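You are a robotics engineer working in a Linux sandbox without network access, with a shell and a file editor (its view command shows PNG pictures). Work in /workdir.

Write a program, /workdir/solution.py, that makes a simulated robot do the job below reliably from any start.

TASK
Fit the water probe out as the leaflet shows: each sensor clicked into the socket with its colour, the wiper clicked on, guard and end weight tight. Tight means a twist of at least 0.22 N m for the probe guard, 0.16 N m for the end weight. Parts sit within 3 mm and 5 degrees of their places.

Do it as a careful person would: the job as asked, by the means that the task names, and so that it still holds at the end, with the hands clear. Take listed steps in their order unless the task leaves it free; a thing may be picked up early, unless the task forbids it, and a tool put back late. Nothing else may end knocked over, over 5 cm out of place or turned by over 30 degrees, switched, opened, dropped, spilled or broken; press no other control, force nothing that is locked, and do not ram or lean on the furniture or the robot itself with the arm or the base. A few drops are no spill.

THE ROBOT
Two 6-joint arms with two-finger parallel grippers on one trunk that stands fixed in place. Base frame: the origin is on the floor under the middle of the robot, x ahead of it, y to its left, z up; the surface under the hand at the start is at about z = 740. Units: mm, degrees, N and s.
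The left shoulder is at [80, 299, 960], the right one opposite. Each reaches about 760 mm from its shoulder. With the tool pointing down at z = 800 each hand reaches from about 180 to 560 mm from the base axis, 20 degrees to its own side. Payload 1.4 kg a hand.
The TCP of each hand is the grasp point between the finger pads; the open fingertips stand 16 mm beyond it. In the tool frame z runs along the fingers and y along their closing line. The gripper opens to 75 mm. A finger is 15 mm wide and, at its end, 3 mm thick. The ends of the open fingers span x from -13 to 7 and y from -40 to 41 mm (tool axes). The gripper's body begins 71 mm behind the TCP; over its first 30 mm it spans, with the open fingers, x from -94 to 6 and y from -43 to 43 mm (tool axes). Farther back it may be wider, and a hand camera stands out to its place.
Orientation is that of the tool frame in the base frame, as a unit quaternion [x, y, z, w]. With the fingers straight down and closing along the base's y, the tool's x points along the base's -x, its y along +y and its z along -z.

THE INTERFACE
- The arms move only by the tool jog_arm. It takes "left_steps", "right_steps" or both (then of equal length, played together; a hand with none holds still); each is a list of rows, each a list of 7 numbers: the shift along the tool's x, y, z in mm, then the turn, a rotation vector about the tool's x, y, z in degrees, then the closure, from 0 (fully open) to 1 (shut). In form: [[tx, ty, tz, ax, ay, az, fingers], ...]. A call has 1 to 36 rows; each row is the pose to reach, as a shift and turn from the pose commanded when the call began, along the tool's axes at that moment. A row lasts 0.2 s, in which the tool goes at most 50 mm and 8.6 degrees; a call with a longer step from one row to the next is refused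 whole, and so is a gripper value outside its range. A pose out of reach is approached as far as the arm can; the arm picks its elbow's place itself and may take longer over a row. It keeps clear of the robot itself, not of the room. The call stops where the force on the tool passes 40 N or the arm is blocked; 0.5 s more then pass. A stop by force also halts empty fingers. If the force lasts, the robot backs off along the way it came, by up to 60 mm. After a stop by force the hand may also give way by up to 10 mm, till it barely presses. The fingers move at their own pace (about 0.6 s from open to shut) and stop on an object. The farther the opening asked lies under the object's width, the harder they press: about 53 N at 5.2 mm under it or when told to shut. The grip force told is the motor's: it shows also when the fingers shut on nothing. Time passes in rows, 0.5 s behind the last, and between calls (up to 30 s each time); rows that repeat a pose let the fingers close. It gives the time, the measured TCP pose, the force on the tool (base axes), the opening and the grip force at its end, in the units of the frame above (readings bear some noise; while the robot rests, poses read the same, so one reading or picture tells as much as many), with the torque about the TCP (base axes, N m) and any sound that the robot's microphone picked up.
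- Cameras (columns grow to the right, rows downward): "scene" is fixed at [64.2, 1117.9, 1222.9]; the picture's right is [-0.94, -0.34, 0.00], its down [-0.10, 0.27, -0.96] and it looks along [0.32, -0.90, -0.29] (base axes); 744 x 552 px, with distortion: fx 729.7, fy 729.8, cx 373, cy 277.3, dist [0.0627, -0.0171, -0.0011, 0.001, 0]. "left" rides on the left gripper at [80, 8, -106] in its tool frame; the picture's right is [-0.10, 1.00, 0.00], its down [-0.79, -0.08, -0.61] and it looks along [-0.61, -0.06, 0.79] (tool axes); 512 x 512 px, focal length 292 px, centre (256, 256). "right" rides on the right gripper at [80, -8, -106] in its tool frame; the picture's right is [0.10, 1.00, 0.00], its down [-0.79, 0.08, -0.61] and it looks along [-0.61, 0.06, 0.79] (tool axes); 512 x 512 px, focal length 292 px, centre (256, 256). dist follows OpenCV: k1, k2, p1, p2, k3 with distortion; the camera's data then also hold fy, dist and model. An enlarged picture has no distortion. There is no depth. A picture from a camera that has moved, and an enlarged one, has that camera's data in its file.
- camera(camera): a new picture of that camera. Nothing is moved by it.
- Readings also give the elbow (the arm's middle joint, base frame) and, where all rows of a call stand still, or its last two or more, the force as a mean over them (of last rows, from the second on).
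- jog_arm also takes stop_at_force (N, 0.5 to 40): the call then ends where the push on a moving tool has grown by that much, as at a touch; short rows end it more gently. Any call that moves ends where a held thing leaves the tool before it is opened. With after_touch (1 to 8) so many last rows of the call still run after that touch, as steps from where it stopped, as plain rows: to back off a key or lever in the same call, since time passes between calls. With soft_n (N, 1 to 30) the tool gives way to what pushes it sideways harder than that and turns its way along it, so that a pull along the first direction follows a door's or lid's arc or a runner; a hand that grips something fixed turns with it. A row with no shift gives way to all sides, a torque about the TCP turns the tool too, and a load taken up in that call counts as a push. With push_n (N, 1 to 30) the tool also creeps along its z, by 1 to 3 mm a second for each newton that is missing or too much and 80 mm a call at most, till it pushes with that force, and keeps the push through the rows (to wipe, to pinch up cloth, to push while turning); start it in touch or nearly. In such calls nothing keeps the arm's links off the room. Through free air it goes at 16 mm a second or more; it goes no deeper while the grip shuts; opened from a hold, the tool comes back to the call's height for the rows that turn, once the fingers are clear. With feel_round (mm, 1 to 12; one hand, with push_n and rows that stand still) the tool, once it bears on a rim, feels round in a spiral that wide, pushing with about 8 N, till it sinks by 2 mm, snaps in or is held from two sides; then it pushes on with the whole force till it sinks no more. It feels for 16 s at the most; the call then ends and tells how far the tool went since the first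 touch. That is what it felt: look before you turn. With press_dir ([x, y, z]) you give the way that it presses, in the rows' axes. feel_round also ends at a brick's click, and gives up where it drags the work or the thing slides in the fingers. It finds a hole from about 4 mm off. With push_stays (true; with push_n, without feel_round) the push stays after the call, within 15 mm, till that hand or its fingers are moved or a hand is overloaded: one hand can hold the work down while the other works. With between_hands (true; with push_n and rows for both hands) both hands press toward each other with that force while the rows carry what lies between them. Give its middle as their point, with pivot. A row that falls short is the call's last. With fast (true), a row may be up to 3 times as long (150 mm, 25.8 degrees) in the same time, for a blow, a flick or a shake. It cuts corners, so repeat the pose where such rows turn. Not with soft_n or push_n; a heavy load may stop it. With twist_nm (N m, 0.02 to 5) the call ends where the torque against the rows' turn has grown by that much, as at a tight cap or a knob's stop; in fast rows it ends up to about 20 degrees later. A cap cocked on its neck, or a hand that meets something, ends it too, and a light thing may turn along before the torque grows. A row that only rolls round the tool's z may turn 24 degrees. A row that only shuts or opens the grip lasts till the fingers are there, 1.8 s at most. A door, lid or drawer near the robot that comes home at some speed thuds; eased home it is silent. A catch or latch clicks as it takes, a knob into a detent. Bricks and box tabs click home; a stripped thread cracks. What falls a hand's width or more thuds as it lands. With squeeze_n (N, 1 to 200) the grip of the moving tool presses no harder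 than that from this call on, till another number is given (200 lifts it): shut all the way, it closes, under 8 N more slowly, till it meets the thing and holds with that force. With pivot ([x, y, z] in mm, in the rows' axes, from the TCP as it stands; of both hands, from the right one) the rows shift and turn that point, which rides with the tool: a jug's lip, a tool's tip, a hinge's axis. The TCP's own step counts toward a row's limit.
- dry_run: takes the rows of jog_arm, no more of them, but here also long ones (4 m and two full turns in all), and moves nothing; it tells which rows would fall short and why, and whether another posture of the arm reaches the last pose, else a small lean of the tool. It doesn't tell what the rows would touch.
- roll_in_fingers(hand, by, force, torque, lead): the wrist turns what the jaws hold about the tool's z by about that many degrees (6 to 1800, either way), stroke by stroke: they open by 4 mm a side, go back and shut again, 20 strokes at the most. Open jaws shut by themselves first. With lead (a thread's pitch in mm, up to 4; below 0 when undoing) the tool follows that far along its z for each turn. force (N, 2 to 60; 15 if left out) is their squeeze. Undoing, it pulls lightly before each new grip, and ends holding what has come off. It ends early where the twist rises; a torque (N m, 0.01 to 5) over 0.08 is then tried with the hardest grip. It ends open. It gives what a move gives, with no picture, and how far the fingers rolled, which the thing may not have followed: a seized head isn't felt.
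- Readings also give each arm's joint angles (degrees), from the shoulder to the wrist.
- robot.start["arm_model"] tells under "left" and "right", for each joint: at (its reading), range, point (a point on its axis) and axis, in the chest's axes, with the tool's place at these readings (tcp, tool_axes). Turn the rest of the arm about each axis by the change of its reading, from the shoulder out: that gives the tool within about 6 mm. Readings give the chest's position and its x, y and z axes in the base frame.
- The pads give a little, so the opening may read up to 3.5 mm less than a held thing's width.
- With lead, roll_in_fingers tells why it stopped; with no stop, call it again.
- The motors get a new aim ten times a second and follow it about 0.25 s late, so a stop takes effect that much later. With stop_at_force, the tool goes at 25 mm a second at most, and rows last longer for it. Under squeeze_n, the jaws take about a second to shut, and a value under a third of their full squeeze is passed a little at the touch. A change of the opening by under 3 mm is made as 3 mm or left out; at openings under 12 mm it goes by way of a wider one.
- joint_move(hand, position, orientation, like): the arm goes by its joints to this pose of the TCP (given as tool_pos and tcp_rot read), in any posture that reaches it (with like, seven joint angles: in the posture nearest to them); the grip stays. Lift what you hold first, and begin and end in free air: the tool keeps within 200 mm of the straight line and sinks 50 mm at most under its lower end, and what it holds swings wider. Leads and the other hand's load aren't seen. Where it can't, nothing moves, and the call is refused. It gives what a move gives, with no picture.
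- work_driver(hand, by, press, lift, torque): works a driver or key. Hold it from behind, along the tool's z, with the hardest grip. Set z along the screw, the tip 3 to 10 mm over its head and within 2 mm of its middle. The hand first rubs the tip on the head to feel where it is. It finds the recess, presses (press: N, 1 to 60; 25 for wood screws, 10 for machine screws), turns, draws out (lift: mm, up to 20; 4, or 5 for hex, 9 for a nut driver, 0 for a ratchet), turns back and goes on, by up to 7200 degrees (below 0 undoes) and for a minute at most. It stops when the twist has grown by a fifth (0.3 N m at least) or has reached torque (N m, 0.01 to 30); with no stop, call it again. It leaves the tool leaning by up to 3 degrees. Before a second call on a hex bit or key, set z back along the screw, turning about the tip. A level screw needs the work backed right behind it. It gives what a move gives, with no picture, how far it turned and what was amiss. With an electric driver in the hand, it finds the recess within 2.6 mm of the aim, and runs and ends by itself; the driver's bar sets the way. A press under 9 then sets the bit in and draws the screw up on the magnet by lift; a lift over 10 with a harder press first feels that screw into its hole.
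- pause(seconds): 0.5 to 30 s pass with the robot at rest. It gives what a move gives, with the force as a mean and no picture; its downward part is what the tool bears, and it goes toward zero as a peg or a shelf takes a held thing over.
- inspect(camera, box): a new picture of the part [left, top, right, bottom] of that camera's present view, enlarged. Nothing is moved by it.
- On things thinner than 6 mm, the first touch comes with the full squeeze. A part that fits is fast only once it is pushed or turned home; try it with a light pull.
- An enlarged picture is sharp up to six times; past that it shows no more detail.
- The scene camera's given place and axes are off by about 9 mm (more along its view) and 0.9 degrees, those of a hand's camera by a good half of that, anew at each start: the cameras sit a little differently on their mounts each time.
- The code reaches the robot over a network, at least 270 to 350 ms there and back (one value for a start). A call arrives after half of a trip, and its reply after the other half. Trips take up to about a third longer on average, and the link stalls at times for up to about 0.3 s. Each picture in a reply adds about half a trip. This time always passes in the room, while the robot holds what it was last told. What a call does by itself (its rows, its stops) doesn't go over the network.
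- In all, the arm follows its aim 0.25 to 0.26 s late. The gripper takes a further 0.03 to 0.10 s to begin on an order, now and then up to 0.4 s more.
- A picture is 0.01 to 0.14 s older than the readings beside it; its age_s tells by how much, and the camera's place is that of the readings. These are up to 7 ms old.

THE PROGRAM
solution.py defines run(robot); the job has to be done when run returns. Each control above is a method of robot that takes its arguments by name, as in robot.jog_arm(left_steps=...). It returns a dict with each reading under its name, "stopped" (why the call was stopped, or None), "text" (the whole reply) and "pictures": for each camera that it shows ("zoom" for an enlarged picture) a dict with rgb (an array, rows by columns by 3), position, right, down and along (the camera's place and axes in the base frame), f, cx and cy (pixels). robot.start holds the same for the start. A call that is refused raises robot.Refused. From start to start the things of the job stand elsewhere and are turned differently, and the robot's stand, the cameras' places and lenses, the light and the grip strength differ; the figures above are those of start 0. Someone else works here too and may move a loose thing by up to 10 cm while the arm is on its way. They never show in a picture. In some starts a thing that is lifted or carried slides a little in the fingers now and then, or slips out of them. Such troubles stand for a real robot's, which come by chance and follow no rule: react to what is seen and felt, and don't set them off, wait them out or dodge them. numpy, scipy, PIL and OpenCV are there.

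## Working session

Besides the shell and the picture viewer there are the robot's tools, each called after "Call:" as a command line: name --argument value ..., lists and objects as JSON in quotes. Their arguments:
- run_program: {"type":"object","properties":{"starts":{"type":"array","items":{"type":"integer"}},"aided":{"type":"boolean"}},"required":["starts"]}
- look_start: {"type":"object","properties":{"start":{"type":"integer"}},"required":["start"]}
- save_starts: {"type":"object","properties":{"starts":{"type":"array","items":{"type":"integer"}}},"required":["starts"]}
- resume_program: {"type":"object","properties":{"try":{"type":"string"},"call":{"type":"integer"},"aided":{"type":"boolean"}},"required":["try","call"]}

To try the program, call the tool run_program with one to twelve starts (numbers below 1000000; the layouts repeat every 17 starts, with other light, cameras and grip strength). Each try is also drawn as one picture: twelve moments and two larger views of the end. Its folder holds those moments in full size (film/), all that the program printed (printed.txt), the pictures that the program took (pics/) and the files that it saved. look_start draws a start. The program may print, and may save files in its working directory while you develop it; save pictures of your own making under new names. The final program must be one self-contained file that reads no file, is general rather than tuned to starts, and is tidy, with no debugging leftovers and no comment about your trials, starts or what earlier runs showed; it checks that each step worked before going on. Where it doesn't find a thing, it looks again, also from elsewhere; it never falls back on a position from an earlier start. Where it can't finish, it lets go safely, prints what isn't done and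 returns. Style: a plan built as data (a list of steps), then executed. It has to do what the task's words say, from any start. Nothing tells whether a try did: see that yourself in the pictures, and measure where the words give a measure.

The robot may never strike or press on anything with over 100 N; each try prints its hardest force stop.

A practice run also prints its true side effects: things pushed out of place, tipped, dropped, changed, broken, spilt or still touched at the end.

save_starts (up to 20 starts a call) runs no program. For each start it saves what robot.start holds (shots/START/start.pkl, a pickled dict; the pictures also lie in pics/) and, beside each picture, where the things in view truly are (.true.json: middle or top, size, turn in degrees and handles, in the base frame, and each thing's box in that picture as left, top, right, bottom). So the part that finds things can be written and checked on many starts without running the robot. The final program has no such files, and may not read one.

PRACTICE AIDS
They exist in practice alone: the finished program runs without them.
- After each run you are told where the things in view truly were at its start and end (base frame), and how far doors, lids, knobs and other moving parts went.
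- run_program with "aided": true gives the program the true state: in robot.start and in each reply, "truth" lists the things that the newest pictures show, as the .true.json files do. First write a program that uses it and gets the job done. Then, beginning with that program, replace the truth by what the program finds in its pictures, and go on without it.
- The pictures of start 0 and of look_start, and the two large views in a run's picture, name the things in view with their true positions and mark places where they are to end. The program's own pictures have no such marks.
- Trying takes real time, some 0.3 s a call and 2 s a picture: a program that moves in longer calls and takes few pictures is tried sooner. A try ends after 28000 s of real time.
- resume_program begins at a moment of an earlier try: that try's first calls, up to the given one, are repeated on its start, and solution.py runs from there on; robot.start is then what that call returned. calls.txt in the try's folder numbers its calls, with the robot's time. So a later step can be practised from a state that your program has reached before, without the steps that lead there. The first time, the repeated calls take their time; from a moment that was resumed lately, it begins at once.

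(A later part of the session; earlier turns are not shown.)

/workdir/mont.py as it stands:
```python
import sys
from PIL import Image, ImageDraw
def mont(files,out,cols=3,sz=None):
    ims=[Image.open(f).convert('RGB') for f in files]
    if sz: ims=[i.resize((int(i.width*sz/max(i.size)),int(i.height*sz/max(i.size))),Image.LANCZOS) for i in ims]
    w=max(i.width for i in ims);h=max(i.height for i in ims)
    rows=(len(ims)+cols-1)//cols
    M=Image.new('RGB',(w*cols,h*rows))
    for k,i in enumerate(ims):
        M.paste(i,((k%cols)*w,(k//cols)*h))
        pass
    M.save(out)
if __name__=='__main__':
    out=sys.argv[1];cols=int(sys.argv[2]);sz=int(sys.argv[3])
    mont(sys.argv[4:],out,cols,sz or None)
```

```bash
cd /workdir && cat src/e_arm.py src/f_room.py; grep -v '^\[[0-9]*\]   [lr] t' runs/035_start17/say.txt | tail -30
```

```text
# ------------------------------------------------------------------ arms

UPPER_ARM, FOREARM, WRIST_LINK = 264.0, 252.2, 74.0
WRIST_IN_TOOL = vec(-44, 0, -166)
STIFFNESS = vec(6, 6.9, 6, 0.35, 0.25, 0.16)
OFFSET_SPREAD = vec(0.3, 0.8, 1, 2.5, 2.5, 2.5, 10, 10)


def arm_base(side):
    return vec(60, 300 * side, 960)


def arm_posture(side, tools, offsets=np.zeros(6)):
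    """For each tool pose, how many degrees the joints keep from their limits (below 0: out of reach),
    and the places of shoulder, elbow, wrist pitch joint and wrist."""
    def dot(a, b):
        return (a * b).sum(1)

    tools = np.reshape(tools, (-1, 4, 4))
    wrist, fingers = tools[:, :3, :3] @ WRIST_IN_TOOL + tools[:, :3, 3], tools[:, :3, 2]
    out = (wrist - arm_base(side)) * (1, 1, 0)
    out /= np.linalg.norm(out, axis=1, keepdims=True)
    across = np.cross(UP, out)
    yaw = np.arcsin(dot(fingers, across).clip(-0.9999, 0.9999))
    link = (fingers - np.sin(yaw)[:, None] * across) / np.cos(yaw)[:, None]
    level_x = np.cross(across, link)
    roll = np.arctan2(dot(np.cross(level_x, tools[:, :3, 0]), fingers), dot(level_x, tools[:, :3, 0]))
    shoulder, joint = arm_base(side) + 20 * out, wrist - WRIST_LINK * link
    span, rise = dot(joint - shoulder, out), (joint - shoulder)[:, 2]
    cosine = (span ** 2 + rise ** 2 - UPPER_ARM ** 2 - FOREARM ** 2) / (2 * UPPER_ARM * FOREARM)
    bend = np.arccos(cosine.clip(-1, 1))
    lean = np.arctan2(span, rise) - np.arctan2(FOREARM * np.sin(bend), UPPER_ARM + FOREARM * np.cos(bend))
    elbow = shoulder + UPPER_ARM * (out * np.sin(lean)[:, None] + UP * np.cos(lean)[:, None])
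    pitch = np.arctan2(dot(link, out), link[:, 2]) - lean - bend
    azimuth, lean, bend, pitch, yaw, roll = np.degrees([np.arctan2(out[:, 1], out[:, 0]), lean, bend, pitch, yaw, roll])
    spare = np.array([120 - abs(azimuth), lean + 45, np.minimum(bend - 12, 150 - bend),
                      88 - abs(wrap(pitch - 13.76)), 80 - abs(yaw), 118 - abs(roll)]) - abs(offsets[:6, None])
    return np.minimum(spare.min(0), 1000 * (1 - cosine) - 12), (shoulder, elbow, joint, wrist)


def joint_lines(side, tool):
    """A point on each joint's axis, and the axes, from the shoulder out."""
    shoulder, elbow, joint, wrist = (place[0] for place in arm_posture(side, tool)[1])
    across = unit(np.cross(UP, shoulder - arm_base(side)))
    return (np.array([arm_base(side), shoulder, elbow, joint, wrist, wrist]),
            np.array([UP, across, across, across, np.cross(unit(wrist - joint), across), tool[:3, 2]]))


def jacobian(side, tool, point):
    """How a point that rides with the tool shifts (mm) and turns (degrees) for a degree of each joint."""
    places, axes = joint_lines(side, tool)
    return np.hstack([np.radians(np.cross(axes, point - places)), axes]).T


def give(side, tool, force):
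    """How the command has to lead the tool (shift and turn) for the soft joints to push with this force."""
    moves = jacobian(side, tool, tool[:3, 3])
    return moves @ (np.degrees(moves[:3].T @ force) / 1000 / STIFFNESS)


class Trouble(Exception):
    """A step did not work out."""


class Hand:
    """One arm with its gripper and camera. offsets are what the joints and the base's x and y truly have more
    than they read; mount corrects the camera's place on the fingers; aim is the commanded pose; load names what the
    fingers hold, held is its pose in the tool frame and width the opening that it left them."""

    def __init__(self, link, name):
        self.link, self.name, self.side = link, name, 1 if name == "left" else -1
        self.closure, self.mount, self.offsets = 0.0, np.eye(4), np.zeros(8)
        self.aim, self.sightings = self.tool, []
        self.load, self.held, self.grip, self.width = None, None, None, 0

    def read(self, key):
        return self.link.reading[f"{self.name}_{key}"]

    @property
    def tool_as_read(self):
        return pose(self.read("tool_pos"), Rotation.from_quat(self.read("tcp_rot")).as_matrix())

    @property
    def tool(self):
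        return self.truly(self.tool_as_read)

    def truly(self, tool):
        for place, axis, offset in reversed([*zip(*joint_lines(self.side, tool), self.offsets)]):
            tool = turned(tool, offset * axis, place)
        return shifted(tool, (*self.offsets[6:], 0))

    def as_read(self, tool):
        read = tool
        for _ in range(3):
            read = read @ inv(self.truly(read)) @ tool
        return read

    @property
    def gap(self):
        return self.read("finger_gap")

    @property
    def force(self):
        return vec(*self.read("wrist_force"))

    @property
    def load_pose(self):
        return self.tool @ self.held

    def twist_about(self, point):
        """The torque (N m) on the tool about the vertical through the point."""
        return self.read("wrist_torque")[2] + np.cross(self.tool[:3, 3] - point, self.force)[2] / 1000

    def send(self, path, **options):
        """One call through these commanded poses. Returns why it ended short, or None."""
        back = inv(self.as_read(self.aim))
        steps = [back @ self.as_read(goal) for goal in path]
        rows = [[float(x) for x in (*step[:3, 3], *rotvec_of(step), self.closure)] for step in steps]
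        reply = self.link.call("jog_arm", **{f"{self.name}_steps": rows}, **options)
        stopped = reply["stopped"] or ("out of reach" if "out of reach" in reply["text"] else None)
        self.aim = self.tool if stopped else path[-1]
        if self.load and self.gap < 0.6 * self.width:
            name, self.load = self.load, None
            raise Trouble(f"the {name} slipped out of the fingers")
        return stopped

    def move(self, *goals, stride=30, turn=7, rest=0, **options):
        """Takes the command through these poses."""
        path = [step for a, b in zip((self.aim, *goals), goals) for step in line_of(a, b, stride, turn)]
        path += path[-1:] * rest
        for first in range(0, len(path), 36):
            stopped = self.send(path[first:first + 36], **options)
            if stopped:
                return stopped
        return None

    def go(self, *goals, **options):
        """Takes the unloaded tool through these poses, making up for how it trails the command."""
        self.aim = self.tool
        return self.move(*goals, **options)

    def set_gap(self, gap, **options):
        self.closure = float(np.clip(1 - gap / 75, 0, 1))
        return self.move(self.aim, rest=1, **options)

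    def view(self, around, border=8):
        """A picture from this hand, enlarged to the given points."""
        return self.placed(self.link.zoom(self.name, self.lens(), around, border))

    def wide_view(self):
        """The half of the picture that the fingers leave free, at twice the detail."""
        width, height = (int(x) for x in self.lens().size)
        halves = [self.link.call("inspect", camera=self.name, box=[left, 0, left + width // 2, height // 2])
                  ["pictures"]["zoom"] for left in (0, width // 2)]
        return self.placed(View({**halves[0], "rgb": np.hstack([half["rgb"] for half in halves])}))

    def placed(self, view):
        lens = self.lens()
        view.pose, view.blockers = lens.pose, lens.blockers
        return view

    def lens(self, tool=None):
        """The start picture's camera, put where the camera is now or would be at this tool pose."""
        view, tool = copy.copy(self.link.first_views[self.name]), self.tool if tool is None else tool
        view.pose = tool @ self.mount @ self.link.first_mounts[self.name]
        view.blockers = [Body(finger_shape(round(self.gap)), tool)]
        return view

    def measure_mount(self):
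        """Corrects the camera's place by where it sees the fingers. Returns the agreement."""
        view = self.view(apply(self.tool, [(0, y, z) for y in (-48, 48) for z in (-35, 25)]))
        view.blockers = []
        fingers = Body(finger_shape(self.gap), self.tool, slack(8, 0.3))
        score = settle(view, fingers, 16, depths=(-18, -12, -6, 0, 6, 12, 18))
        if score > 0.6:
            self.mount = inv(fingers.pose) @ self.tool @ self.mount
        return score


class Link:
    """The robot's interface, with its latest readings."""

    def __init__(self, robot):
        self.robot, self.reading = robot, robot.start
        self.first_views = {name: View(picture) for name, picture in robot.start["pictures"].items()}
        self.hands = [Hand(self, name) for name in ("left", "right")]
        self.first_mounts = {hand.name: inv(hand.tool) @ self.first_views[hand.name].pose for hand in self.hands}

    def call(self, control, **arguments):
        reply = getattr(self.robot, control)(**arguments)
        if "left_tool_pos" in reply:
            self.reading = reply
        return reply

    def heard(self, *sounds):
        return any(sound in line for line in self.reading["text"].splitlines() if "heard" in line for sound in sounds)

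    def reconcile(self, hand, seen):
        """Takes one more sighting of the fixed, upright probe and finds the joint offsets that make all
        sightings agree. Returns the probe's pose."""
        hand.sightings.append((hand.tool_as_read, inv(hand.tool) @ seen))
        probe = upright((*seen[:2, 3], TABLE + PROBE_HEIGHT), azimuth_of(seen[:3, 0]))
        for _ in range(3):
            rows, errors = [], []
            for k, one in enumerate(self.hands):
                for read, relative in one.sightings:
                    at, row = one.truly(read) @ relative, np.zeros((6, 19))
                    row[:, 8 * k:8 * k + 8] = np.hstack([jacobian(one.side, one.truly(read), at[:3, 3]), np.eye(6, 2)])
                    row[[0, 1, 5], [16, 17, 18]] = -1
                    weight = np.repeat([1, 4], 3) / (0.5 + norm(relative[:3, 3]) / 200)
                    rows.append(weight[:, None] * row)
                    errors.append(weight * np.r_[at[:3, 3] - probe[:3, 3], rotvec_of(at @ inv(probe))])
                rows.append(np.eye(19)[8 * k:8 * k + 8] / OFFSET_SPREAD[:, None])
                errors.append(one.offsets / OFFSET_SPREAD)
            change = np.linalg.lstsq(np.vstack(rows), -np.concatenate(errors), rcond=None)[0]
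            probe = nudged(probe, vec(change[16], change[17], 0, 0, 0, change[18]))
            for k, one in enumerate(self.hands):
                one.offsets = one.offsets + change[8 * k:8 * k + 8]
        for one in self.hands:
            one.aim = one.tool
        return probe

    def zoom(self, camera, lens, around, border):
        pixels = lens.project(around).reshape(-1, 2)
        low, high = (np.clip(end, 0, lens.size) for end in (pixels.min(0) - border, pixels.max(0) + border))
        half = lens.size / 2 * np.clip(((high - low) / lens.size).max(), 1 / 6, 1)
        middle = np.clip((low + high) / 2, half, lens.size - half)
        window = [int(round(x)) for x in (*(middle - half), *(middle + half))]
        return View(self.call("inspect", camera=camera, box=window)["pictures"]["zoom"])



# ------------------------------------------------------------------ moving among the things

SAFE = 16.0


def hand_balls(gap):
    """Balls (x, y, z, radius) in the tool frame that cover the fingers, the gripper and its camera."""
    balls = []
    for z in (16, 10, 3, -4, -12, -22, -34, -48, -62):
        depth, thickness = 13 + 0.87 * (16 - z), np.interp(-z, (-16, 9, 62), (2.8, 6.8, 28))
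        balls += [(x, side * (gap / 2 + y), z, 0) for x in np.linspace(6, 6 - depth, 3 + int(depth / 30))
                  for y in (0, thickness) for side in (-1, 1)]
    balls += [(x, y, z, 8) for x in np.linspace(2, -90, 5) for y in np.linspace(-42, 42, 5) for z in (-68, -98)]
    balls += [(x, 0, -132 + 0.2 * x, 13) for x in (10, 30, 50)]
    balls += [(x, y, z, 9) for x, z in ((95, -123), (82, -109), (70, -120)) for y in (-20, 20)]
    return np.array(balls + [(84, 0, -111, 13), (-44, 0, -130, 42), (-44, 0, -166, 46)], float)


def trunk_shape():
    """The robot's own platform with the feet of its arms."""
    shape = Shape().solid(box((-150, 175), (-460, 460), (810, 893)))
    return shape.solid(Tube(60, 893, 1060, (60, 300))).solid(Tube(60, 893, 1060, (60, -300)))


class Room:
    """What stands where, by name."""

    def __init__(self, things):
        self.things = things

    def others(self, *names):
        return [body for name, body in self.things.items() if name not in names]

    def but(self, *names):
        return Room({name: body for name, body in self.things.items() if name not in names})

    def plus(self, name, body):
        return Room({**self.things, name: body})

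    def screened(self, point, eyes):
        """For each eye, whether something stands in or close to its line of sight to the point."""
        return np.any([body.shape.hides(apply(inv(body.pose), point), apply(inv(body.pose), eyes), 5)
                       for body in self.things.values()], axis=0)

    def clearance(self, hand, tools, gap, load=None):
        """For each tool pose: how far arm, hand and load (points in the tool frame) keep from the things,
        how far from the table, and the joints' spare degrees."""
        tools = np.reshape(tools, (-1, 4, 4))
        spare, (_, elbow, joint, wrist) = arm_posture(hand.side, tools, hand.offsets)
        balls = hand_balls(gap)
        if load is not None:
            balls = np.vstack([balls, np.column_stack([load, np.zeros(len(load))])])
        arm = np.stack([(wrist + joint) / 2, *(joint + share * (elbow - joint) for share in (0, 0.2, 0.4, 0.6))], axis=1)
        points = np.hstack([balls[:, :3] @ tools[:, :3, :3].transpose(0, 2, 1) + tools[:, None, :3, 3], arm])
        radii = np.r_[balls[:, 3], np.full(arm.shape[1], 46)]
        room = np.full(points.shape[:2], 99.0)
        for body in self.things.values():
            skin = apply(body.pose, body.shape.skin())
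            near = ((points > skin.min(0) - 80) & (points < skin.max(0) + 80)).all(2) & (spare > 0)[:, None]
            if near.any():
                room[near] = np.minimum(room[near], body.shape.distance(apply(inv(body.pose), points[near])))
        return (room - radii).min(1), (points[..., 2] - radii).min(1) - TABLE, spare

    def ease(self, hand, tools, gap, load=None):
        """How comfortable each tool pose is; below 0 it cannot be taken."""
        room, height, spare = self.clearance(hand, tools, gap, load)
        worst = np.min([room - 1, height - 0.5, spare - 3], axis=0)
        return np.where(worst < 0, worst, 3 * np.minimum(room, 6) + 0.5 * np.minimum(spare, 25))

    def route(self, hand, goal, gap, load=None):
        """Poses that lead the tool to the goal in straight, free lines, or None."""
        ends = [hand.tool, goal]
        nodes = ends + [shifted(end, lift * UP - back * unit((end[:3, 3] - arm_base(hand.side)) * (1, 1, 0)))
                        for end in ends for lift, back in ((30, 0), (70, 0), (130, 0), (20, 60), (80, 80), (160, 90))]
        nodes += [pitched(arm_base(hand.side) + out * heading(azimuth) + rise * UP, azimuth, pitch)
                  for azimuth in range(-60, 61, 30) for out, rise, pitch in ((300, -30, 20), (320, 110, 50))]
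        room, height, spare = self.clearance(hand, nodes, gap, load)
        room = np.minimum(np.minimum(room, height), SAFE)
        usable = (room > room[:2].min() - 0.5) & (spare > 3)
        usable[:2] = True
        length = np.array([[norm(a[:3, 3] - b[:3, 3]) + 2 * norm(rotvec_of(a @ inv(b))) + 20 for b in nodes]
                           for a in nodes]) * np.outer(usable, usable)
        checked = set()
        while True:
            before = dijkstra(length, indices=1, return_predecessors=True)[1]
            chain = [0]
            while chain[-1] > 1 or len(chain) == 1:
                chain.append(before[chain[-1]])
            if chain[-1] < 0:
                return None
            for a, b in set(zip(chain, chain[1:])) - checked:
                path = line_of(nodes[a], nodes[b], 8, 3)
                ways = np.linalg.norm(np.array(path)[:, None, :3, 3] - np.array(nodes)[[a, b], :3, 3], axis=2)
                needed = np.minimum((room[[a, b]] + 0.2 * (ways - 40).clip(0)).min(1) - 1.5, SAFE - 1.5)
                free, above, slack_left = self.clearance(hand, path, gap, load)
                if (np.minimum(free, above) < needed).any() or slack_left.min() < min(2, spare[a] - 1, spare[b] - 1):
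                    length[a, b] = length[b, a] = 0
                checked.add((a, b))
            if all(length[a, b] for a, b in zip(chain, chain[1:])):
                return [nodes[k] for k in chain[1:]]
[13] probe 1.0 [515.66   5.97 851.44]
[13] offsets [-0.    0.46 -0.73 -0.59 -1.02  2.36  0.   -0.  ] [516.55   6.08 850.  ] 90.05859648275398
[15] probe 0.9 [515.35   4.74 851.43]
[15] offsets [ 0.    0.49 -0.66 -0.64 -1.11  2.45 -0.    0.  ] [515.72   5.32 850.  ] 89.79817365733469
[17] probe 0.98 [514.89   5.4  851.06]
[17] offsets [ 0.    0.54 -0.7  -0.59 -1.15  2.57  0.    0.  ] [515.35   5.32 850.  ] 89.69360943859863
[20] probe 0.88 [506.3   11.51 842.35]
[20] offsets [-0.02 -0.12 -0.11 -1.23 -1.6   0.69 -1.75 -0.79] [517.32   6.39 850.  ] 89.74183013099743
[22] probe 0.98 [517.42   6.86 853.79]
[22] offsets [-0.05  0.52 -0.34 -1.7  -1.47  0.41 -2.52 -1.59] [518.33   7.57 850.  ] 89.8075151360096
[24] probe 0.94 [519.45   6.51 848.76]
[24] offsets [-0.03  0.34 -0.31 -1.38 -1.48  0.58 -2.19 -1.23] [517.84   6.96 850.  ] 89.76342979039394
[26] probe 0.97 [518.51   6.71 849.7 ]
[26] offsets [ 0.01  0.28 -0.31 -1.2  -1.54  0.77 -2.   -1.27] [517.42   6.64 850.  ] 89.69669889024054
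[26] layout 0
[26] CHECKPOINT 26 bumper ring
[26] STEP bumper ring 7.718869742
[26] choice bumper ring right 0 18 False
[28] look bumper ring 0.96 [572.26 145.26 740.31] [ 8.26 -4.74  0.31] [ 0.04  0.14 -0.  ]
[28] Traceback (most recent call last):
  File "solution.py", line 1755, in run
    how(B.take(n)); B.fitted.append(n); B.things[n].pose=B.things[PROBE].pose@KINDS[n].seat
        ~~~~~~^^^
  File "solution.py", line 1482, in take
    self.pick(name, choice)
    ~~~~~~~~~^^^^^^^^^^^^^^
  File "solution.py", line 1426, in pick
    raise Trouble(f"the {name} cannot be reached")
<run_path>.Trouble: the bumper ring cannot be reached
```

```bash
cd /workdir && cat src/a_geom.py src/b_shapes.py src/c_parts.py
```

```text
import copy
import functools
import itertools

import cv2
import numpy as np
from scipy.linalg import block_diag
from scipy.optimize import least_squares
from scipy.sparse.csgraph import dijkstra
from scipy.spatial import ConvexHull
from scipy.spatial.transform import Rotation

# ------------------------------------------------------------------ geometry
# A pose is a 4 x 4 matrix; lengths are in mm and angles in degrees.

EX, EY, UP = np.eye(3)


def vec(*values):
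    return np.array(values, float)


def norm(v):
    return float(np.linalg.norm(v))


def unit(v):
    return np.asarray(v, float) / max(norm(v), 1e-9)


def heading(azimuth):
    return vec(np.cos(np.radians(azimuth)), np.sin(np.radians(azimuth)), 0)


def azimuth_of(v):
    return float(np.degrees(np.arctan2(v[1], v[0])))


def wrap(angle):
    return (angle + 180) % 360 - 180


def angle_between(a, b):
    return float(np.degrees(np.arccos(np.clip(unit(a) @ unit(b), -1, 1))))


def rotation(rotvec):
    return cv2.Rodrigues(np.radians(np.asarray(rotvec, float)))[0]


def rotvec_of(matrix):
    return Rotation.from_matrix(matrix[:3, :3]).as_rotvec(degrees=True)


def swing(a, b):
    """The smallest turn that takes direction a to direction b, as a rotation vector."""
    axis = np.cross(a, b)
    if norm(axis) < 1e-6:
        axis = np.cross(a, EX if abs(unit(a)[0]) < 0.9 else EY)
    return unit(axis) * angle_between(a, b)


def pose(position=(0, 0, 0), axes=np.eye(3)):
    result = np.eye(4)
    result[:3, :3], result[:3, 3] = axes, position
    return result


def inv(p):
    return pose(-p[:3, :3].T @ p[:3, 3], p[:3, :3].T)


def apply(p, points):
    return np.asarray(points, float) @ p[:3, :3].T + p[:3, 3]


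def shifted(p, shift):
    return pose(shift) @ p


def turned(p, rotvec, about):
    r = rotation(rotvec)
    return pose(about - r @ about, r) @ p


def along(p, z):
    """The point at height z on the z axis of a pose."""
    return p[:3, 3] + z * p[:3, 2]


def line_of(a, b, stride, turn):
    """Poses from a (left out) to b, in steps of no more than stride (mm) and turn (degrees)."""
    shift, rotvec = b[:3, 3] - a[:3, 3], rotvec_of(b @ inv(a))
    count = max(1, int(np.ceil(max(norm(shift) / stride, norm(rotvec) / turn))))
    return [pose(a[:3, 3] + share * shift, rotation(share * rotvec) @ a[:3, :3])
            for share in np.arange(1, count + 1) / count]


def upright(position, azimuth=0):
    return pose(position, rotation(UP * azimuth))


def pointing(position, axis):
    return pose(position, rotation(swing(UP, axis)))


def pitched(position, azimuth, pitch):
    """A tool pose with a level closing line, the fingers raised from straight down toward the azimuth."""
    z = heading(azimuth) * np.sin(np.radians(pitch)) - UP * np.cos(np.radians(pitch))
    y = heading(azimuth + 90)
    return pose(position, np.column_stack([np.cross(y, z), y, z]))


# ------------------------------------------------------------------ shapes
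# A shape holds the edges that a camera can see of a thing and the solids that hide or block.
# An edge's cue is the colour that its inner side has more of; without a cue any contrast counts.

NO_CUE = np.zeros(3)


class Tube:
    """A cylinder along z, hollow if it has a bore."""

    def __init__(self, radius, low, high, at=(0, 0), bore=0):
        self.radius, self.low, self.high, self.at, self.bore = radius, low, high, vec(*at), bore

    def _span(self, start, step, radius):
        p, d = start[:2] - self.at, step[:, :2]
        a = np.maximum((d * d).sum(1), 1e-9)
        b = d @ p / a
        half = np.sqrt(np.maximum(b * b - (p @ p - radius ** 2) / a, 0))
        return -b - half, -b + half

    def hides(self, eye, points, margin):
        step = points - eye
        dz = np.where(abs(step[:, 2]) < 1e-6, 1e-6, step[:, 2])
        ends = np.sort([(self.low - margin - eye[2]) / dz, (self.high + margin - eye[2]) / dz], axis=0)
        enter, leave = self._span(eye, step, self.radius + margin)
        enter, leave = np.maximum(np.maximum(enter, ends[0]), 0), np.minimum(np.minimum(leave, ends[1]), 1)
        if not self.bore:
            return enter < leave
        bore_in, bore_out = self._span(eye, step, self.bore - margin)
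        return (enter < leave) & ((enter < bore_in) | (leave > bore_out))

    def distance(self, points):
        r = np.linalg.norm(points[:, :2] - self.at, axis=1)
        r = np.maximum(r - self.radius, self.bore - r if self.bore else -np.inf)
        z = np.maximum(self.low - points[:, 2], points[:, 2] - self.high)
        return np.hypot(np.maximum(r, 0), np.maximum(z, 0)) + np.minimum(np.maximum(r, z), 0)

    def skin(self):
        return [vec(*self.at, z) + self.radius * heading(azimuth)
                for z in np.linspace(self.low, self.high, 2 + int((self.high - self.low) / 16))
                for azimuth in range(0, 360, 30 if self.radius > 10 else 90)]


class Hull:
    """The convex hull of some corners."""

    def __init__(self, corners):
        self.corners = np.array(corners, float)
        self.planes = np.unique(ConvexHull(self.corners).equations.round(6), axis=0)

    def hides(self, eye, points, margin):
        height = self.planes[:, :3] @ eye + self.planes[:, 3] - margin
        rate = (points - eye) @ self.planes[:, :3].T
        rate = np.where(abs(rate) < 1e-9, 1e-9, rate)
        cross = -height / rate
        return np.where(rate < 0, cross, 0).max(1).clip(0) < np.where(rate > 0, cross, 1).min(1).clip(None, 1)

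    def distance(self, points):
        return (points @ self.planes[:, :3].T + self.planes[:, 3]).max(1)

    def skin(self):
        return self.corners


def box(xs, ys, zs):
    return Hull([(x, y, z) for x in xs for y in ys for z in zs])


class Shape:
    def __init__(self, spacing=1.5):
        self.spacing, self.solids, self.flanks, self.fixed = spacing, [], [], []

    def _shares(self, length, fewest):
        count = max(fewest, int(length / self.spacing))
        return (np.arange(count) + 0.5) / count

    def solid(self, solid):
        self.solids.append(solid)
        return self

    def flank(self, radius, low, high, cue=NO_CUE, at=(0, 0)):
        """The two outlines of a cylinder."""
        self.flanks.append((radius, low + (high - low) * self._shares(high - low, 3), vec(*at), cue))
        return self

    def circle(self, radius, z, cue=NO_CUE, inner=(-1, 0), at=(0, 0), facing=0):
        """inner: the (radial, axial) way to the cue's side; facing: 1 for the near half only, -1 for the far."""
        angle = 2 * np.pi * self._shares(2 * np.pi * radius, 20)
        out = np.column_stack([np.cos(angle), np.sin(angle), 0 * angle])
        self.fixed.append(np.column_stack([vec(*at, z) + radius * out, np.cross(UP, out),
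                                           inner[0] * out + inner[1] * UP, 0 * out + cue, facing * out]))
        return self

    def line(self, a, b, cue=NO_CUE, inner=UP):
        a, b = vec(*a), vec(*b)
        share = self._shares(norm(b - a) / 2, 3)[:, None]
        self.fixed.append(np.hstack([a + share * (b - a), 0 * share + np.r_[unit(b - a), inner, cue, 0, 0, 0]]))
        return self

    def rectangle(self, xs, ys, z, cue=NO_CUE, middle=(0, 0, 0)):
        corners = [vec(xs[0], ys[0], z), vec(xs[1], ys[0], z), vec(xs[1], ys[1], z), vec(xs[0], ys[1], z)]
        for a, b in zip(corners, corners[1:] + corners[:1]):
            self.line(a, b, cue, unit(middle - (a + b) / 2))
        return self

    def block(self, xs, ys, zs, cue):
        middle = np.mean([xs, ys, zs], axis=1)
        for x in xs:
            for y in ys:
                self.line((x, y, zs[0]), (x, y, zs[1]), cue, unit(middle - (x, y, middle[2])))
        return self.rectangle(xs, ys, zs[0], cue, middle).rectangle(xs, ys, zs[1], cue, middle).solid(box(xs, ys, zs))

    def hides(self, eye, points, margin):
        hidden = np.zeros(len(points), bool)
        for solid in self.solids:
            hidden |= solid.hides(eye, points, margin)
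        return hidden

    def distance(self, points):
        return np.min([solid.distance(points) for solid in self.solids], axis=0)

    @functools.cache
    def skin(self):
        return np.vstack([solid.skin() for solid in self.solids])

    def edges(self, eye):
        """Rows of point, tangent, way to the inner side and cue, and which of them the eye sees."""
        rows = list(self.fixed)
        for radius, heights, at, cue in self.flanks:
            offset = vec(*(eye[:2] - at), 0)
            spread = np.degrees(np.arccos(min(radius / max(norm(offset), 1e-6), 1)))
            for side in (-spread, spread):
                out = heading(azimuth_of(offset) + side)
                row = np.tile(np.r_[vec(*at, 0) + radius * out, UP, -out, cue, 0, 0, 0], (len(heights), 1))
                row[:, 2] = heights
                rows.append(row)
        rows = np.vstack(rows)
        facing = ((eye - rows[:, :3]) * rows[:, 12:]).sum(1) >= 0
        return rows[:, :12], facing & ~self.hides(eye, rows[:, :3], -0.05)



class Group(Shape):
    """Shapes that are fixed to each other, each given with its pose."""

    def __init__(self, *members):
        self.members = members

    def hides(self, eye, points, margin):
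        return np.any([shape.hides(apply(inv(at), eye), apply(inv(at), points), margin)
                       for shape, at in self.members], axis=0)

    def distance(self, points):
        return np.min([shape.distance(apply(inv(at), points)) for shape, at in self.members], axis=0)

    @functools.cache
    def skin(self):
        return np.vstack([apply(at, shape.skin()) for shape, at in self.members])

    def edges(self, eye):
        parts = []
        for shape, at in self.members:
            rows, seen = shape.edges(apply(inv(at), eye))
            turn = at[:3, :3].T
            parts.append(np.hstack([apply(at, rows[:, :3]), rows[:, 3:6] @ turn, rows[:, 6:9] @ turn, rows[:, 9:]])[seen])
        rows = np.vstack(parts)
        return rows, ~self.hides(eye, rows[:, :3], -0.35)

# ------------------------------------------------------------------ the kit
# Every part has its origin at the foot of its axis, with z up as it is fitted.

TABLE = 740.0
CUES = {"red": unit((2, -1, -1)), "blue": unit((-1, -0.15, 1.15)), "yellow": unit((1, 0.7, -1.7)),
        "green": unit((-1.2, 1.6, -0.4)), "orange": unit((1, 0, -1))}
DARK, LIGHT = unit((-1, -1, -1)), unit((1, 1, 1))
COLOURS = ("blue", "red", "green", "yellow")
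PROBE_HEIGHT = 110.0
SOCKETS = {colour: 16.6 * heading(45 + 90 * k)[:2] for k, colour in enumerate(COLOURS)}
HOLDER_SLOTS = (-94, -58, -22, 14, 50, 90)


def probe_shape(turned_parts=True):
    """The probe in its clamp; the origin is the middle of the face with the sockets."""
    shape = Shape()
    shape.flank(24.5, -23, -12, DARK).circle(24.55, -0.15, DARK, facing=-1).solid(Tube(24.5, -25, -0.3))
    shape.circle(24.5, -25.05, CUES["blue"], (1, -1), facing=1)
    shape.flank(29, -63, -27, CUES["blue"]).circle(29, -64.4, CUES["blue"], (-1, 1), facing=1)
    shape.flank(37.1, -100, -66).circle(37.1, -100.7, facing=1)
    shape.solid(Tube(29, -64.4, -25)).solid(Tube(37.1, -100.7, -64.4))
    if turned_parts:
        for colour, at in SOCKETS.items():
            shape.circle(7.77, 0, CUES[colour], (-1, 0), at).circle(4.8, 0, CUES[colour], (1, 0), at)
        shape.rectangle((-69.3, 69.3), (-49.7, 49.7), -100.7)
        shape.solid(box((-69.3, 69.3), (-49.7, 49.7), (-110, -100.7))).solid(box((-25, 12), (-58, -30), (-95, -64)))
    return shape


def holder_shape():
    return Shape().block((-115, 115), (-28, 28), (0, 25.7), NO_CUE)


def leaflet_shape():
    """A card that leans back along its y."""
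    shape = Shape(4).line((-210, -95, 3), (210, -95, 3), LIGHT).line((-210, 45, 265), (210, 45, 265))
    for x in (-210, 210):
        shape.line((x, -95, 3), (x, 45, 265))
    return shape.solid(Hull([(x, y, z) for x in (-209, 209) for y, z in ((-94, 0), (96, 0), (46, 264))]))


def plug_shape():
    """The brass plug at the foot of a sensor or of the wiper shaft."""
    shape = Shape(1.0).flank(3.83, 2, 11.5, CUES["yellow"]).circle(3.72, 0.8, CUES["yellow"], (-1, 1), facing=1)
    return shape.circle(6, 12, inner=(-1, 1), facing=1).solid(Tube(3.7, 0.8, 12))


def sensor_shape(colour):
    shape, cue = plug_shape(), CUES[colour]
    shape.flank(6, 13, 34).flank(5.92, 35, 69, cue).circle(5.92, 34.3, cue, (-1, 1), facing=1)
    if colour in ("green", "yellow"):
        shape.circle(5.92, 69.7, cue, (0, -1), facing=1).flank(6, 70, 75).solid(Tube(5.9, 69, 78))
    else:
        shape.circle(5.92, 69.4, cue, (-1, -1), facing=-1).solid(Tube(4.2, 69, 78))
    return shape.solid(Tube(5.9, 12, 69))


def shaft_shape():
    shape = plug_shape().flank(6, 13, 92).circle(6, 94, facing=-1).flank(3, 95, 100)
    return shape.solid(Tube(5.95, 12, 94)).solid(Tube(3, 94, 102))


def brush_shape():
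    """A hub with an arm along x, under which the bristles hang."""
    shape = Shape(1.0).flank(7.05, 15.5, 26).circle(7.05, 14.7, inner=(-1, 1), facing=1)
    shape.circle(6.2, 28, facing=-1).solid(Tube(7.05, 14.7, 27.4))
    for y in (-4, 4):
        shape.line((8, y, 25), (21, y, 25)).line((21, y, 17), (21, y, 25))
    for y in (-2, 2):
        for x in (10, 20.5):
            shape.line((x, y, 1), (x, y, 16), DARK, np.sign(15 - x) * EX)
    return shape.solid(box((0, 21), (-4, 4), (17, 25))).solid(box((10, 20.5), (-2, 2), (0, 17)))


def ring_shape():
    shape, cue = Shape(), CUES["orange"]
    shape.flank(30, 1, 10, cue).circle(30, 0, cue, (-1, 1), facing=1).circle(30, 11, cue, (-1, -1), facing=-1)
    shape.circle(25.3, 1, cue, (1, 1), facing=-1).circle(25.3, 9.9, cue, (1, -1), facing=1)
    return shape.solid(Tube(30, 0, 11, bore=26.5))


def guard_shape():
    """Two bands joined by bars; the top one is the longer and has the narrower bore."""
    shape = Shape().solid(Tube(28.9, 0, 100, bore=25)).solid(Tube(28.9, 100, 132, bore=21))
    for low, high in ((0, 26), (100, 132)):
        shape.flank(28.9, low + 1, high - 1, DARK)
        shape.circle(28.9, low, DARK, (-1, 1)).circle(28.9, high, DARK, (-1, -1))
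    return shape.circle(20.5, 132, DARK, (-1, 0))


def weight_shape():
    shape = Shape().flank(27.5, 9.5, 17.5).circle(27.5, 8.6, inner=(-1, 1)).circle(27.5, 18.3, facing=-1)
    shape.circle(25.4, 21).circle(19.9, 1.5)
    return shape.solid(Tube(27.5, 8.6, 18.3)).solid(Tube(25.4, 18.3, 21)).solid(Tube(19.9, 1.5, 8.6))


@functools.cache
def finger_shape(gap):
    """The gripper in the tool frame."""
    shape = Shape(0.6)
    for side in (-1, 1):
        def at(*points):
            return [(x, side * (gap / 2 + y), z) for x, y, z in points]
        shape.line(*at((5.8, 3.22, 13), (5.8, 6.31, -4)), DARK, -side * EY)
        shape.line(*at((6, 6.79, -10), (5.8, 17.79, -36)), DARK, -side * EY)
        shape.line(*at((-7.8, -0.3, 12), (-46, 2.05, -30)), DARK, side * EY)
        shape.line(*at((4.9, 0.6, 15.75), (6.5, 2, 14.06)), DARK, -UP)
        tip = [(x, y, 16) for x in (6, -7) for y in (0, 2.8)]
        knee = [(x, y, -9) for x in (6, -27) for y in (0.5, 6.8)]
        root = [(x, y, -62) for x in (6, -75) for y in (2, 28)]
        shape.solid(Hull(at(*tip, *knee))).solid(Hull(at(*knee, *root)))
    return shape.solid(box((-94, 6), (-45, 45), (-101, -62)))
```

```bash
cd /workdir && cat src/d_vision.py; cat dev.py sh.sh sy.sh
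```

```text
# ------------------------------------------------------------------ fitting shapes to pictures

class Body:
    """A shape at a pose. slack gives how far a fit may shift (mm) and turn (degrees) it, as a
    6 x 6 covariance in base axes; a body without slack stays where it is."""

    def __init__(self, shape, at, slack=None):
        self.shape, self.pose, self.slack = shape, at.copy(), slack


def slack(shift, turn, axes=np.eye(3)):
    both = np.kron(np.eye(2), axes)
    return both @ np.diag(np.r_[np.ones(3) * shift, np.ones(3) * turn] ** 2) @ both.T


def sample(image, pixels):
    at = pixels.astype(np.float32)
    return cv2.remap(image, at[..., 0], at[..., 1], cv2.INTER_LINEAR, borderMode=cv2.BORDER_REPLICATE)


class View:
    """A picture without distortion, with the camera's pose and the bodies that may hide things in it."""

    def __init__(self, picture):
        self.f, self.centre = picture["f"], vec(picture["cx"], picture["cy"]) - 0.5
        rgb = np.ascontiguousarray(picture["rgb"], np.uint8)
        if picture.get("dist") is not None:
            ideal = np.array([[self.f, 0, self.centre[0]], [0, self.f, self.centre[1]], [0, 0, 1]])
            real = ideal.copy()
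            real[1, 1] = picture.get("fy", self.f)
            rgb = cv2.undistort(rgb, real, vec(*picture["dist"]), None, ideal)
        axes = np.column_stack([picture["right"], picture["down"], picture["along"]])
        self.pose = pose(picture["position"], Rotation.from_matrix(axes).as_matrix())
        self.rgb, self.size = rgb, vec(rgb.shape[1], rgb.shape[0])
        self.tone = np.sqrt(rgb.astype(np.float32) + 4) * 12
        self.blockers, self.slack, self._blurred = [], None, {}

    @property
    def eye(self):
        return self.pose[:3, 3]

    def blurred(self, sigma):
        sigma = max(round(sigma * 2) / 2, 0.8)
        if sigma not in self._blurred:
            self._blurred[sigma] = cv2.GaussianBlur(self.tone, (0, 0), sigma)
        return self._blurred[sigma]

    def paint(self, cue):
        """For each pixel, from 0 to 1, whether it has the cue's colour, taking the table's as neutral."""
        tint = self.rgb / np.median(self.rgb[::4, ::4].reshape(-1, 3), axis=0).clip(20)
        level = tint.mean(2)
        if cue is DARK:
            return np.clip((0.78 - level) / 0.2, 0, 1).astype(np.float32)
        chroma = (tint - level[..., None]) / (level[..., None] + 0.15)
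        amount = chroma @ cue
        pure = amount > 0.88 * np.linalg.norm(chroma, axis=2)
        return (pure * np.clip((amount - 0.15) / 0.15, 0, 1)).astype(np.float32)

    def depth(self, points):
        return (np.asarray(points) - self.eye) @ self.pose[:3, 2]

    def project(self, points):
        local = apply(inv(self.pose), points)
        return self.centre + self.f * local[..., :2] / np.maximum(local[..., 2:], 1)

    def contains(self, pixels, border=3):
        return ((pixels > border) & (pixels < self.size - 1 - border)).all(-1)

    def ray(self, pixel):
        return unit(self.pose[:3, :3] @ np.r_[(pixel - self.centre) / self.f, 1])

    def on_level(self, pixel, z):
        ray = self.ray(pixel)
        return self.eye + ray * (z - self.eye[2]) / min(ray[2], -1e-3)

    def hidden(self, points, bodies=()):
        hidden = np.zeros(len(points), bool)
        for body in [*self.blockers, *bodies]:
            back = inv(body.pose)
            hidden |= body.shape.hides(apply(back, self.eye), apply(back, points), 0.6)
        return hidden

    def outline(self, body, others=(), whole=False):
        """The body's visible edge points: place, pixel, the picture's direction to the inner side, and cue.
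        whole keeps those too that are outside the picture or behind other things."""
        rows, seen = body.shape.edges(apply(inv(body.pose), self.eye))
        rows = rows[seen]
        points, axes = apply(body.pose, rows[:, :3]), body.pose[:3, :3]
        pixels = self.project(points)
        tangent = self.project(points + 0.1 * rows[:, 3:6] @ axes.T) - pixels
        inner = self.project(points + 0.1 * rows[:, 6:9] @ axes.T) - pixels
        length = np.maximum(np.linalg.norm(tangent, axis=1, keepdims=True), 1e-9)
        normal = tangent[:, ::-1] * [1, -1] / length
        normal *= np.where((normal * inner).sum(1, keepdims=True) < 0, -1, 1)
        depth = self.depth(points)
        keep = (depth > 20) & (length[:, 0] * depth > 0.015 * self.f)
        if not whole:
            keep &= self.contains(pixels) & ~self.hidden(points, [other for other in others if other is not body])
        return points[keep], pixels[keep], normal[keep], rows[keep, 9:]

    def contrast(self, pixels, normal, cues, reach):
        """How strong an edge there is at each offset along each normal."""
        step = max(0.5, reach / 12)
        offsets = np.arange(-np.ceil(reach / step) - 2, np.ceil(reach / step) + 3) * step
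        sigma = max(step, 0.8)
        grid = pixels[:, None] + offsets[None, :, None] * normal[:, None]
        profile = np.mean([sample(self.blurred(sigma), grid + aside * normal[:, None, ::-1] * [1, -1])
                           for aside in (-2 * sigma, 0, 2 * sigma)], axis=0)
        slope = (profile[:, 2:] - profile[:, :-2]) * (1.25 * np.hypot(sigma, 0.8) / step)
        strength = np.where(cues.any(1)[:, None], np.einsum("nkc,nc->nk", slope, cues).clip(0),
                            np.linalg.norm(slope, axis=2))
        return offsets[1:-1], strength

    def match(self, pixels, normal, cues, reach):
        """The offset of the likeliest edge along each normal, and how far it can be trusted."""
        offsets, strength = self.contrast(pixels, normal, cues, reach)
        before, here, after = strength[:, :-2], strength[:, 1:-1], strength[:, 2:]
        trust = np.where((here > before) & (here >= after), here ** 2 / (here ** 2 + 14 ** 2), 0)
        best = (trust * np.exp(-0.7 * (offsets[1:-1] / reach) ** 2)).argmax(1)
        pick = np.arange(len(best)), best
        bend = np.minimum(before[pick] - 2 * here[pick] + after[pick], -1e-6)
        fine = np.clip(0.5 * (before[pick] - after[pick]) / bend, -0.5, 0.5)
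        return offsets[1:-1][best] + fine * (offsets[1] - offsets[0]), trust[pick]

    def agreement(self, body, others=(), within=0.5):
        """The share of the body's outline that the picture shows, and the number of points tried."""
        points, pixels, normal, cues = self.outline(body, others)
        if len(points) < 8:
            return 0.0, len(points)
        reach = max(1.2, within * self.f / np.median(self.depth(points)))
        offset, trust = self.match(pixels, normal, cues, 1.5 * reach)
        return float(np.mean((abs(offset) < reach) & (trust > 0.2))), len(points)


def nudged(at, change):
    return shifted(turned(at, change[3:], at[:3, 3]), change[:3])


def fit(views, bodies, reaches=(3, 2, 1.2, 0.7, 0.5, 0.4)):
    """Moves the bodies and views that have slack till the outlines lie on the pictures' edges.
    Each round looks for edges within the next reach (mm). Returns their covariances."""
    free = [thing for thing in [*bodies, *views] if thing.slack is not None]
    slot = {id(thing): slice(6 * k, 6 * k + 6) for k, thing in enumerate(free)}
    prior = block_diag(*[np.linalg.inv(thing.slack) for thing in free])
    moved, normal_matrix = np.zeros(len(prior)), prior
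    for reach in reaches:
        rows, offsets, trusts, scales = [], [], [], []
        for view in views:
            for body in bodies:
                points, pixels, normal, cues = view.outline(body, bodies)
                if len(points) < 4:
                    continue
                depth = view.depth(points)
                span = max(2.0, reach * view.f / np.median(depth))
                offset, trust = view.match(pixels, normal, cues, span)
                slant = -(normal * (pixels - view.centre)).sum(1) / view.f
                pull = np.column_stack([normal, slant]) @ view.pose[:3, :3].T * (view.f / depth)[:, None]
                row = np.zeros((len(points), len(prior)))
                for thing, sign in ((body, 1), (view, -1)):
                    if id(thing) in slot:
                        lever = np.radians(np.cross(points - thing.pose[:3, 3], pull))
                        row[:, slot[id(thing)]] = sign * np.hstack([pull, lever])
                rows.append(row), offsets.append(offset), trusts.append(trust), scales.append(0 * trust + span)
        if not rows:
            break
        rows, offsets, trusts, scales = (np.concatenate(part) for part in (rows, offsets, trusts, scales))
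        change = np.zeros(len(prior))
        for width in (1.0, 0.6, 0.35, 0.25, 0.2):
            weight = trusts / (1 + ((offsets - rows @ change) / (width * scales)) ** 2) ** 2 / (0.4 * scales) ** 2
            normal_matrix = prior + rows.T @ (rows * weight[:, None])
            change = np.linalg.solve(normal_matrix, rows.T @ (weight * offsets) - prior @ moved)
        moved += change
        for thing in free:
            thing.pose = nudged(thing.pose, change[slot[id(thing)]])
    spread = np.linalg.inv(normal_matrix)
    return [spread[slot[id(thing)], slot[id(thing)]] for thing in free]


def slide(view, body, radius, others=()):
    """The sideways shift of the body, within radius (mm), at which its outline suits the picture best."""
    points, pixels, normal, cues = view.outline(body, others)
    if len(points) < 8:
        return np.zeros(3)
    depth = np.median(view.depth(points))
    span = radius * view.f / depth
    step = max(1.0, span / 28)
    shifts = np.mgrid[-28:29, -28:29].reshape(2, -1).T * span / 28
    some = slice(None, None, 1 + len(points) // 160)
    scores = edge_score(view, pixels[None, some] + shifts[:, None], normal[None, some], cues[some], step).mean(1)
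    best = shifts[(scores * np.exp(-0.15 * (shifts ** 2).sum(1) / span ** 2)).argmax()]
    return view.pose[:3, :2] @ best * depth / view.f


def edge_score(view, pixels, normal, cues, sigma):
    """The edge strength, from 0 to 1, for each trial (first axis) under each of its points (second axis)."""
    sigma = max(sigma, 1.0)
    sides = [sample(view.blurred(sigma), pixels + 1.5 * sigma * aside)
             for aside in (normal, -normal, normal[..., ::-1] * [1, -1], normal[..., ::-1] * [-1, 1])]
    across, lengthwise = sides[0] - sides[1], sides[2] - sides[3]
    strength = np.where(cues.any(-1), (across * cues).sum(-1), np.linalg.norm(across, axis=-1))
    strength = (strength - np.linalg.norm(lengthwise, axis=-1)).clip(0)
    return strength / (strength + 12) * view.contains(pixels)


def settle(view, body, radius, others=(), depths=(0,)):
    """Finds the body within radius (mm) of its pose, trying each of the depths. Returns the agreement."""
    fixed = [Body(other.shape, other.pose) for other in others]
    ray = unit(body.pose[:3, 3] - view.eye)
    trials = []
    for depth in depths:
        trial = Body(body.shape, shifted(body.pose, depth * ray), body.slack)
        trial.pose = shifted(trial.pose, slide(view, trial, radius, fixed))
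        seen = copy.copy(view)
        seen.blockers = view.blockers + fixed
        fit([seen], [trial], [r for r in (4, 3, 2.2, 1.5, 1, 0.7, 0.5, 0.4) if r < max(1.6, radius / 3)])
        trials.append((view.agreement(trial, fixed)[0], trial.pose))
    score, body.pose = max(trials, key=lambda trial: trial[0])
    return score



def scan(view, shape, rests, middle, radius, grain, cue=None, count=3):
    """The likeliest poses, with their scores, of a shape that lies on the table within radius (mm) of middle,
    in one of the rest poses. With a cue, only the outline of the patches of that colour counts."""
    cell = 12 * grain
    steps = np.arange(-np.ceil(radius / cell - 0.5), np.ceil(radius / cell - 0.5) + 1) * cell
    shifts = np.array([(x, y, 0) for x in range(-6, 6) for y in range(-6, 6)]) * grain
    paint = None if cue is None else cv2.GaussianBlur(view.paint(cue), (0, 0), 0.3 * grain * view.f / 500)
    found = []
    for spot in (vec(middle[0] + x, middle[1] + y, 0) for x in steps for y in steps
                 if np.hypot(x, y) < radius + cell / 2):
        centre = spot + UP * TABLE
        scale = view.f / max(view.depth(centre), 1)
        if view.depth(centre) < 60 or not view.contains(view.project(centre), -cell * scale):
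            continue
        for rest in rests:
            at = shifted(rest, spot)
            points, _, normal, cues = view.outline(Body(shape, at), whole=True)
            chosen = np.ones(len(points), bool) if cue is None or cue is DARK else cues @ cue > 0.99
            if cue is DARK:
                beyond = view.eye + 3 * (points - 3 * normal @ view.pose[:3, :2].T - view.eye)
                chosen &= ~shape.hides(apply(inv(at), view.eye), apply(inv(at), beyond), 0)
            chosen = np.flatnonzero(chosen)[::1 + chosen.sum() // 56]
            if len(chosen) < 8:
                continue
            trials = view.project(points[chosen] + shifts[:, None])
            if cue is None:
                values = edge_score(view, trials, normal[None, chosen], cues[chosen], 0.5 * grain * scale)
            else:
                aside = 0.6 * grain * scale * normal[chosen]
                inner = sample(paint, trials + aside) * view.contains(trials)
                if inner.max() < 0.3:
                    break
                values = inner - sample(paint, trials - aside) * view.contains(trials)
            best = values.mean(1).argmax()
            shown = ~view.hidden(points[chosen] + shifts[best])
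            found.append((float((values[best] * shown).mean()), shifted(at, shifts[best])))
    best = []
    for score, at in sorted(found, key=lambda trial: -trial[0]):
        if len(best) < count and all(norm(at[:3, 3] - other[:3, 3]) > 4 * grain for _, other in best):
            best.append((score, at))
    return best
import sys,json,pickle,glob,os
import numpy as np, cv2
from PIL import Image
np.set_printoptions(precision=2,suppress=True,linewidth=200)
def load_src(upto='z'):
    g={}
    for f in sorted(glob.glob('/workdir/src/*.py')):
        if os.path.basename(f)[0]<=upto: exec(compile(open(f).read(),f,'exec'),g)
    return {k:v for k,v in g.items() if not k.startswith('__')}
def load_start(s): return pickle.load(open(f'/workdir/shots/{s}/start.pkl','rb'))
def truth(s):
    th={}
    for c in ('scene','left','right'):
        for t in json.load(open(f'/workdir/shots/{s}/pics/000_{c}.true.json'))['things']: th[t['name']]=t
    return th
def load_pic(path):
    d=json.load(open(path[:-4]+'.json')); d['rgb']=np.array(Image.open(path).convert('RGB')); return d
def tile(ims,out,cols=3,sz=None):
    if sz: ims=[cv2.resize(i,None,fx=sz/max(i.shape[:2]),fy=sz/max(i.shape[:2]),interpolation=cv2.INTER_AREA) for i in ims]
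    h=max(i.shape[0] for i in ims);w=max(i.shape[1] for i in ims);rows=(len(ims)+cols-1)//cols
    M=np.zeros((h*rows,w*cols,3),np.uint8)
    for k,i in enumerate(ims): M[(k//cols)*h:(k//cols)*h+i.shape[0],(k%cols)*w:(k%cols)*w+i.shape[1]]=i
    Image.fromarray(M).save(out)
def bright(rgb,g=0.7): return (255*(rgb/255.)**g).astype(np.uint8)
def draw(view,bodies,scale=1,g=0.7,col=None):
    im=bright(view.rgb,g).copy()
    if scale!=1: im=cv2.resize(im,None,fx=scale,fy=scale,interpolation=cv2.INTER_CUBIC)
    cols=[(255,0,255),(0,255,255),(255,255,0),(255,128,0),(0,255,0),(255,255,255),(255,0,0)]
    for k,b in enumerate(bodies):
        _,px,n,_=view.outline(b,bodies)
        for p in (px+0.5)*scale-0.5: cv2.circle(im,(int(p[0]*8+.5),int(p[1]*8+.5)),6,cols[k%7],-1,cv2.LINE_AA,3)
    return im
def as_view(V,e):
    P=e['pose']; return V(dict(rgb=e['rgb'],f=e['f'],cx=e['centre'][0]+.5,cy=e['centre'][1]+.5,position=P[:3,3],right=P[:3,0],down=P[:3,1],along=P[:3,2]))
def lastrun(): return sorted(glob.glob('/workdir/runs/*'))[-1]
def load_ck(run,n=None,g=None):
    fs=sorted(glob.glob(f'/workdir/runs/{run}/ck/*.pkl'),key=lambda f:int(os.path.basename(f)[:-4]))
    f=fs[-1] if n is None else f'/workdir/runs/{run}/ck/{n}.pkl'
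    class U(pickle.Unpickler):
        def persistent_load(self,p): return None if p=='robot' else g[p[2:]]
    return U(open(f,'rb')).load()
TN={'bumper ring':'bumper ring','green sensor':'green oxygen sensor','blue sensor':'blue acidity sensor','yellow sensor':'yellow turbidity sensor','red sensor':'red conductivity sensor','wiper shaft':'wiper shaft','wiper brush':'wiper brush','probe guard':'probe guard','end weight':'end weight','sensor holder':'sensor holder','leaflet':'probe leaflet'}
RUN={0:'013_start17',3:'013_start20',**{k:f'013_start{k}' for k in (1,2,4,5,6,7,8)},**{k:f'014_start{k}' for k in range(9,17)}}
def dataset(s): 
    L=pickle.load(open(f'/workdir/runs/{RUN[s]}/log.pkl','rb')); return L[:-1],L[-1]['T']
#!/bin/bash
# sh.sh [cols size glob]: log of the newest run, and a montage of its debug pictures
cd /workdir; r=$(ls -d runs/* | tail -1); sed -E 's/ +/ /g; s/\[ /[/g; s/ \]/]/g' $r/say.txt | grep -E "${4:-.}" | cut -c1-175
rm -f /tmp/o.png; ls $r/dbg/${3:-*}.jpg >/dev/null 2>&1 && python3 mont.py /tmp/o.png ${1:-4} ${2:-340} $r/dbg/${3:-*}.jpg
#!/bin/bash
# sy.sh run [pattern]: non-motion lines
grep -v '^\[[0-9]*\]   [lr] t' /workdir/runs/$1/say.txt | grep -E "${2:-.}" | cut -c1-${3:-170}
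```

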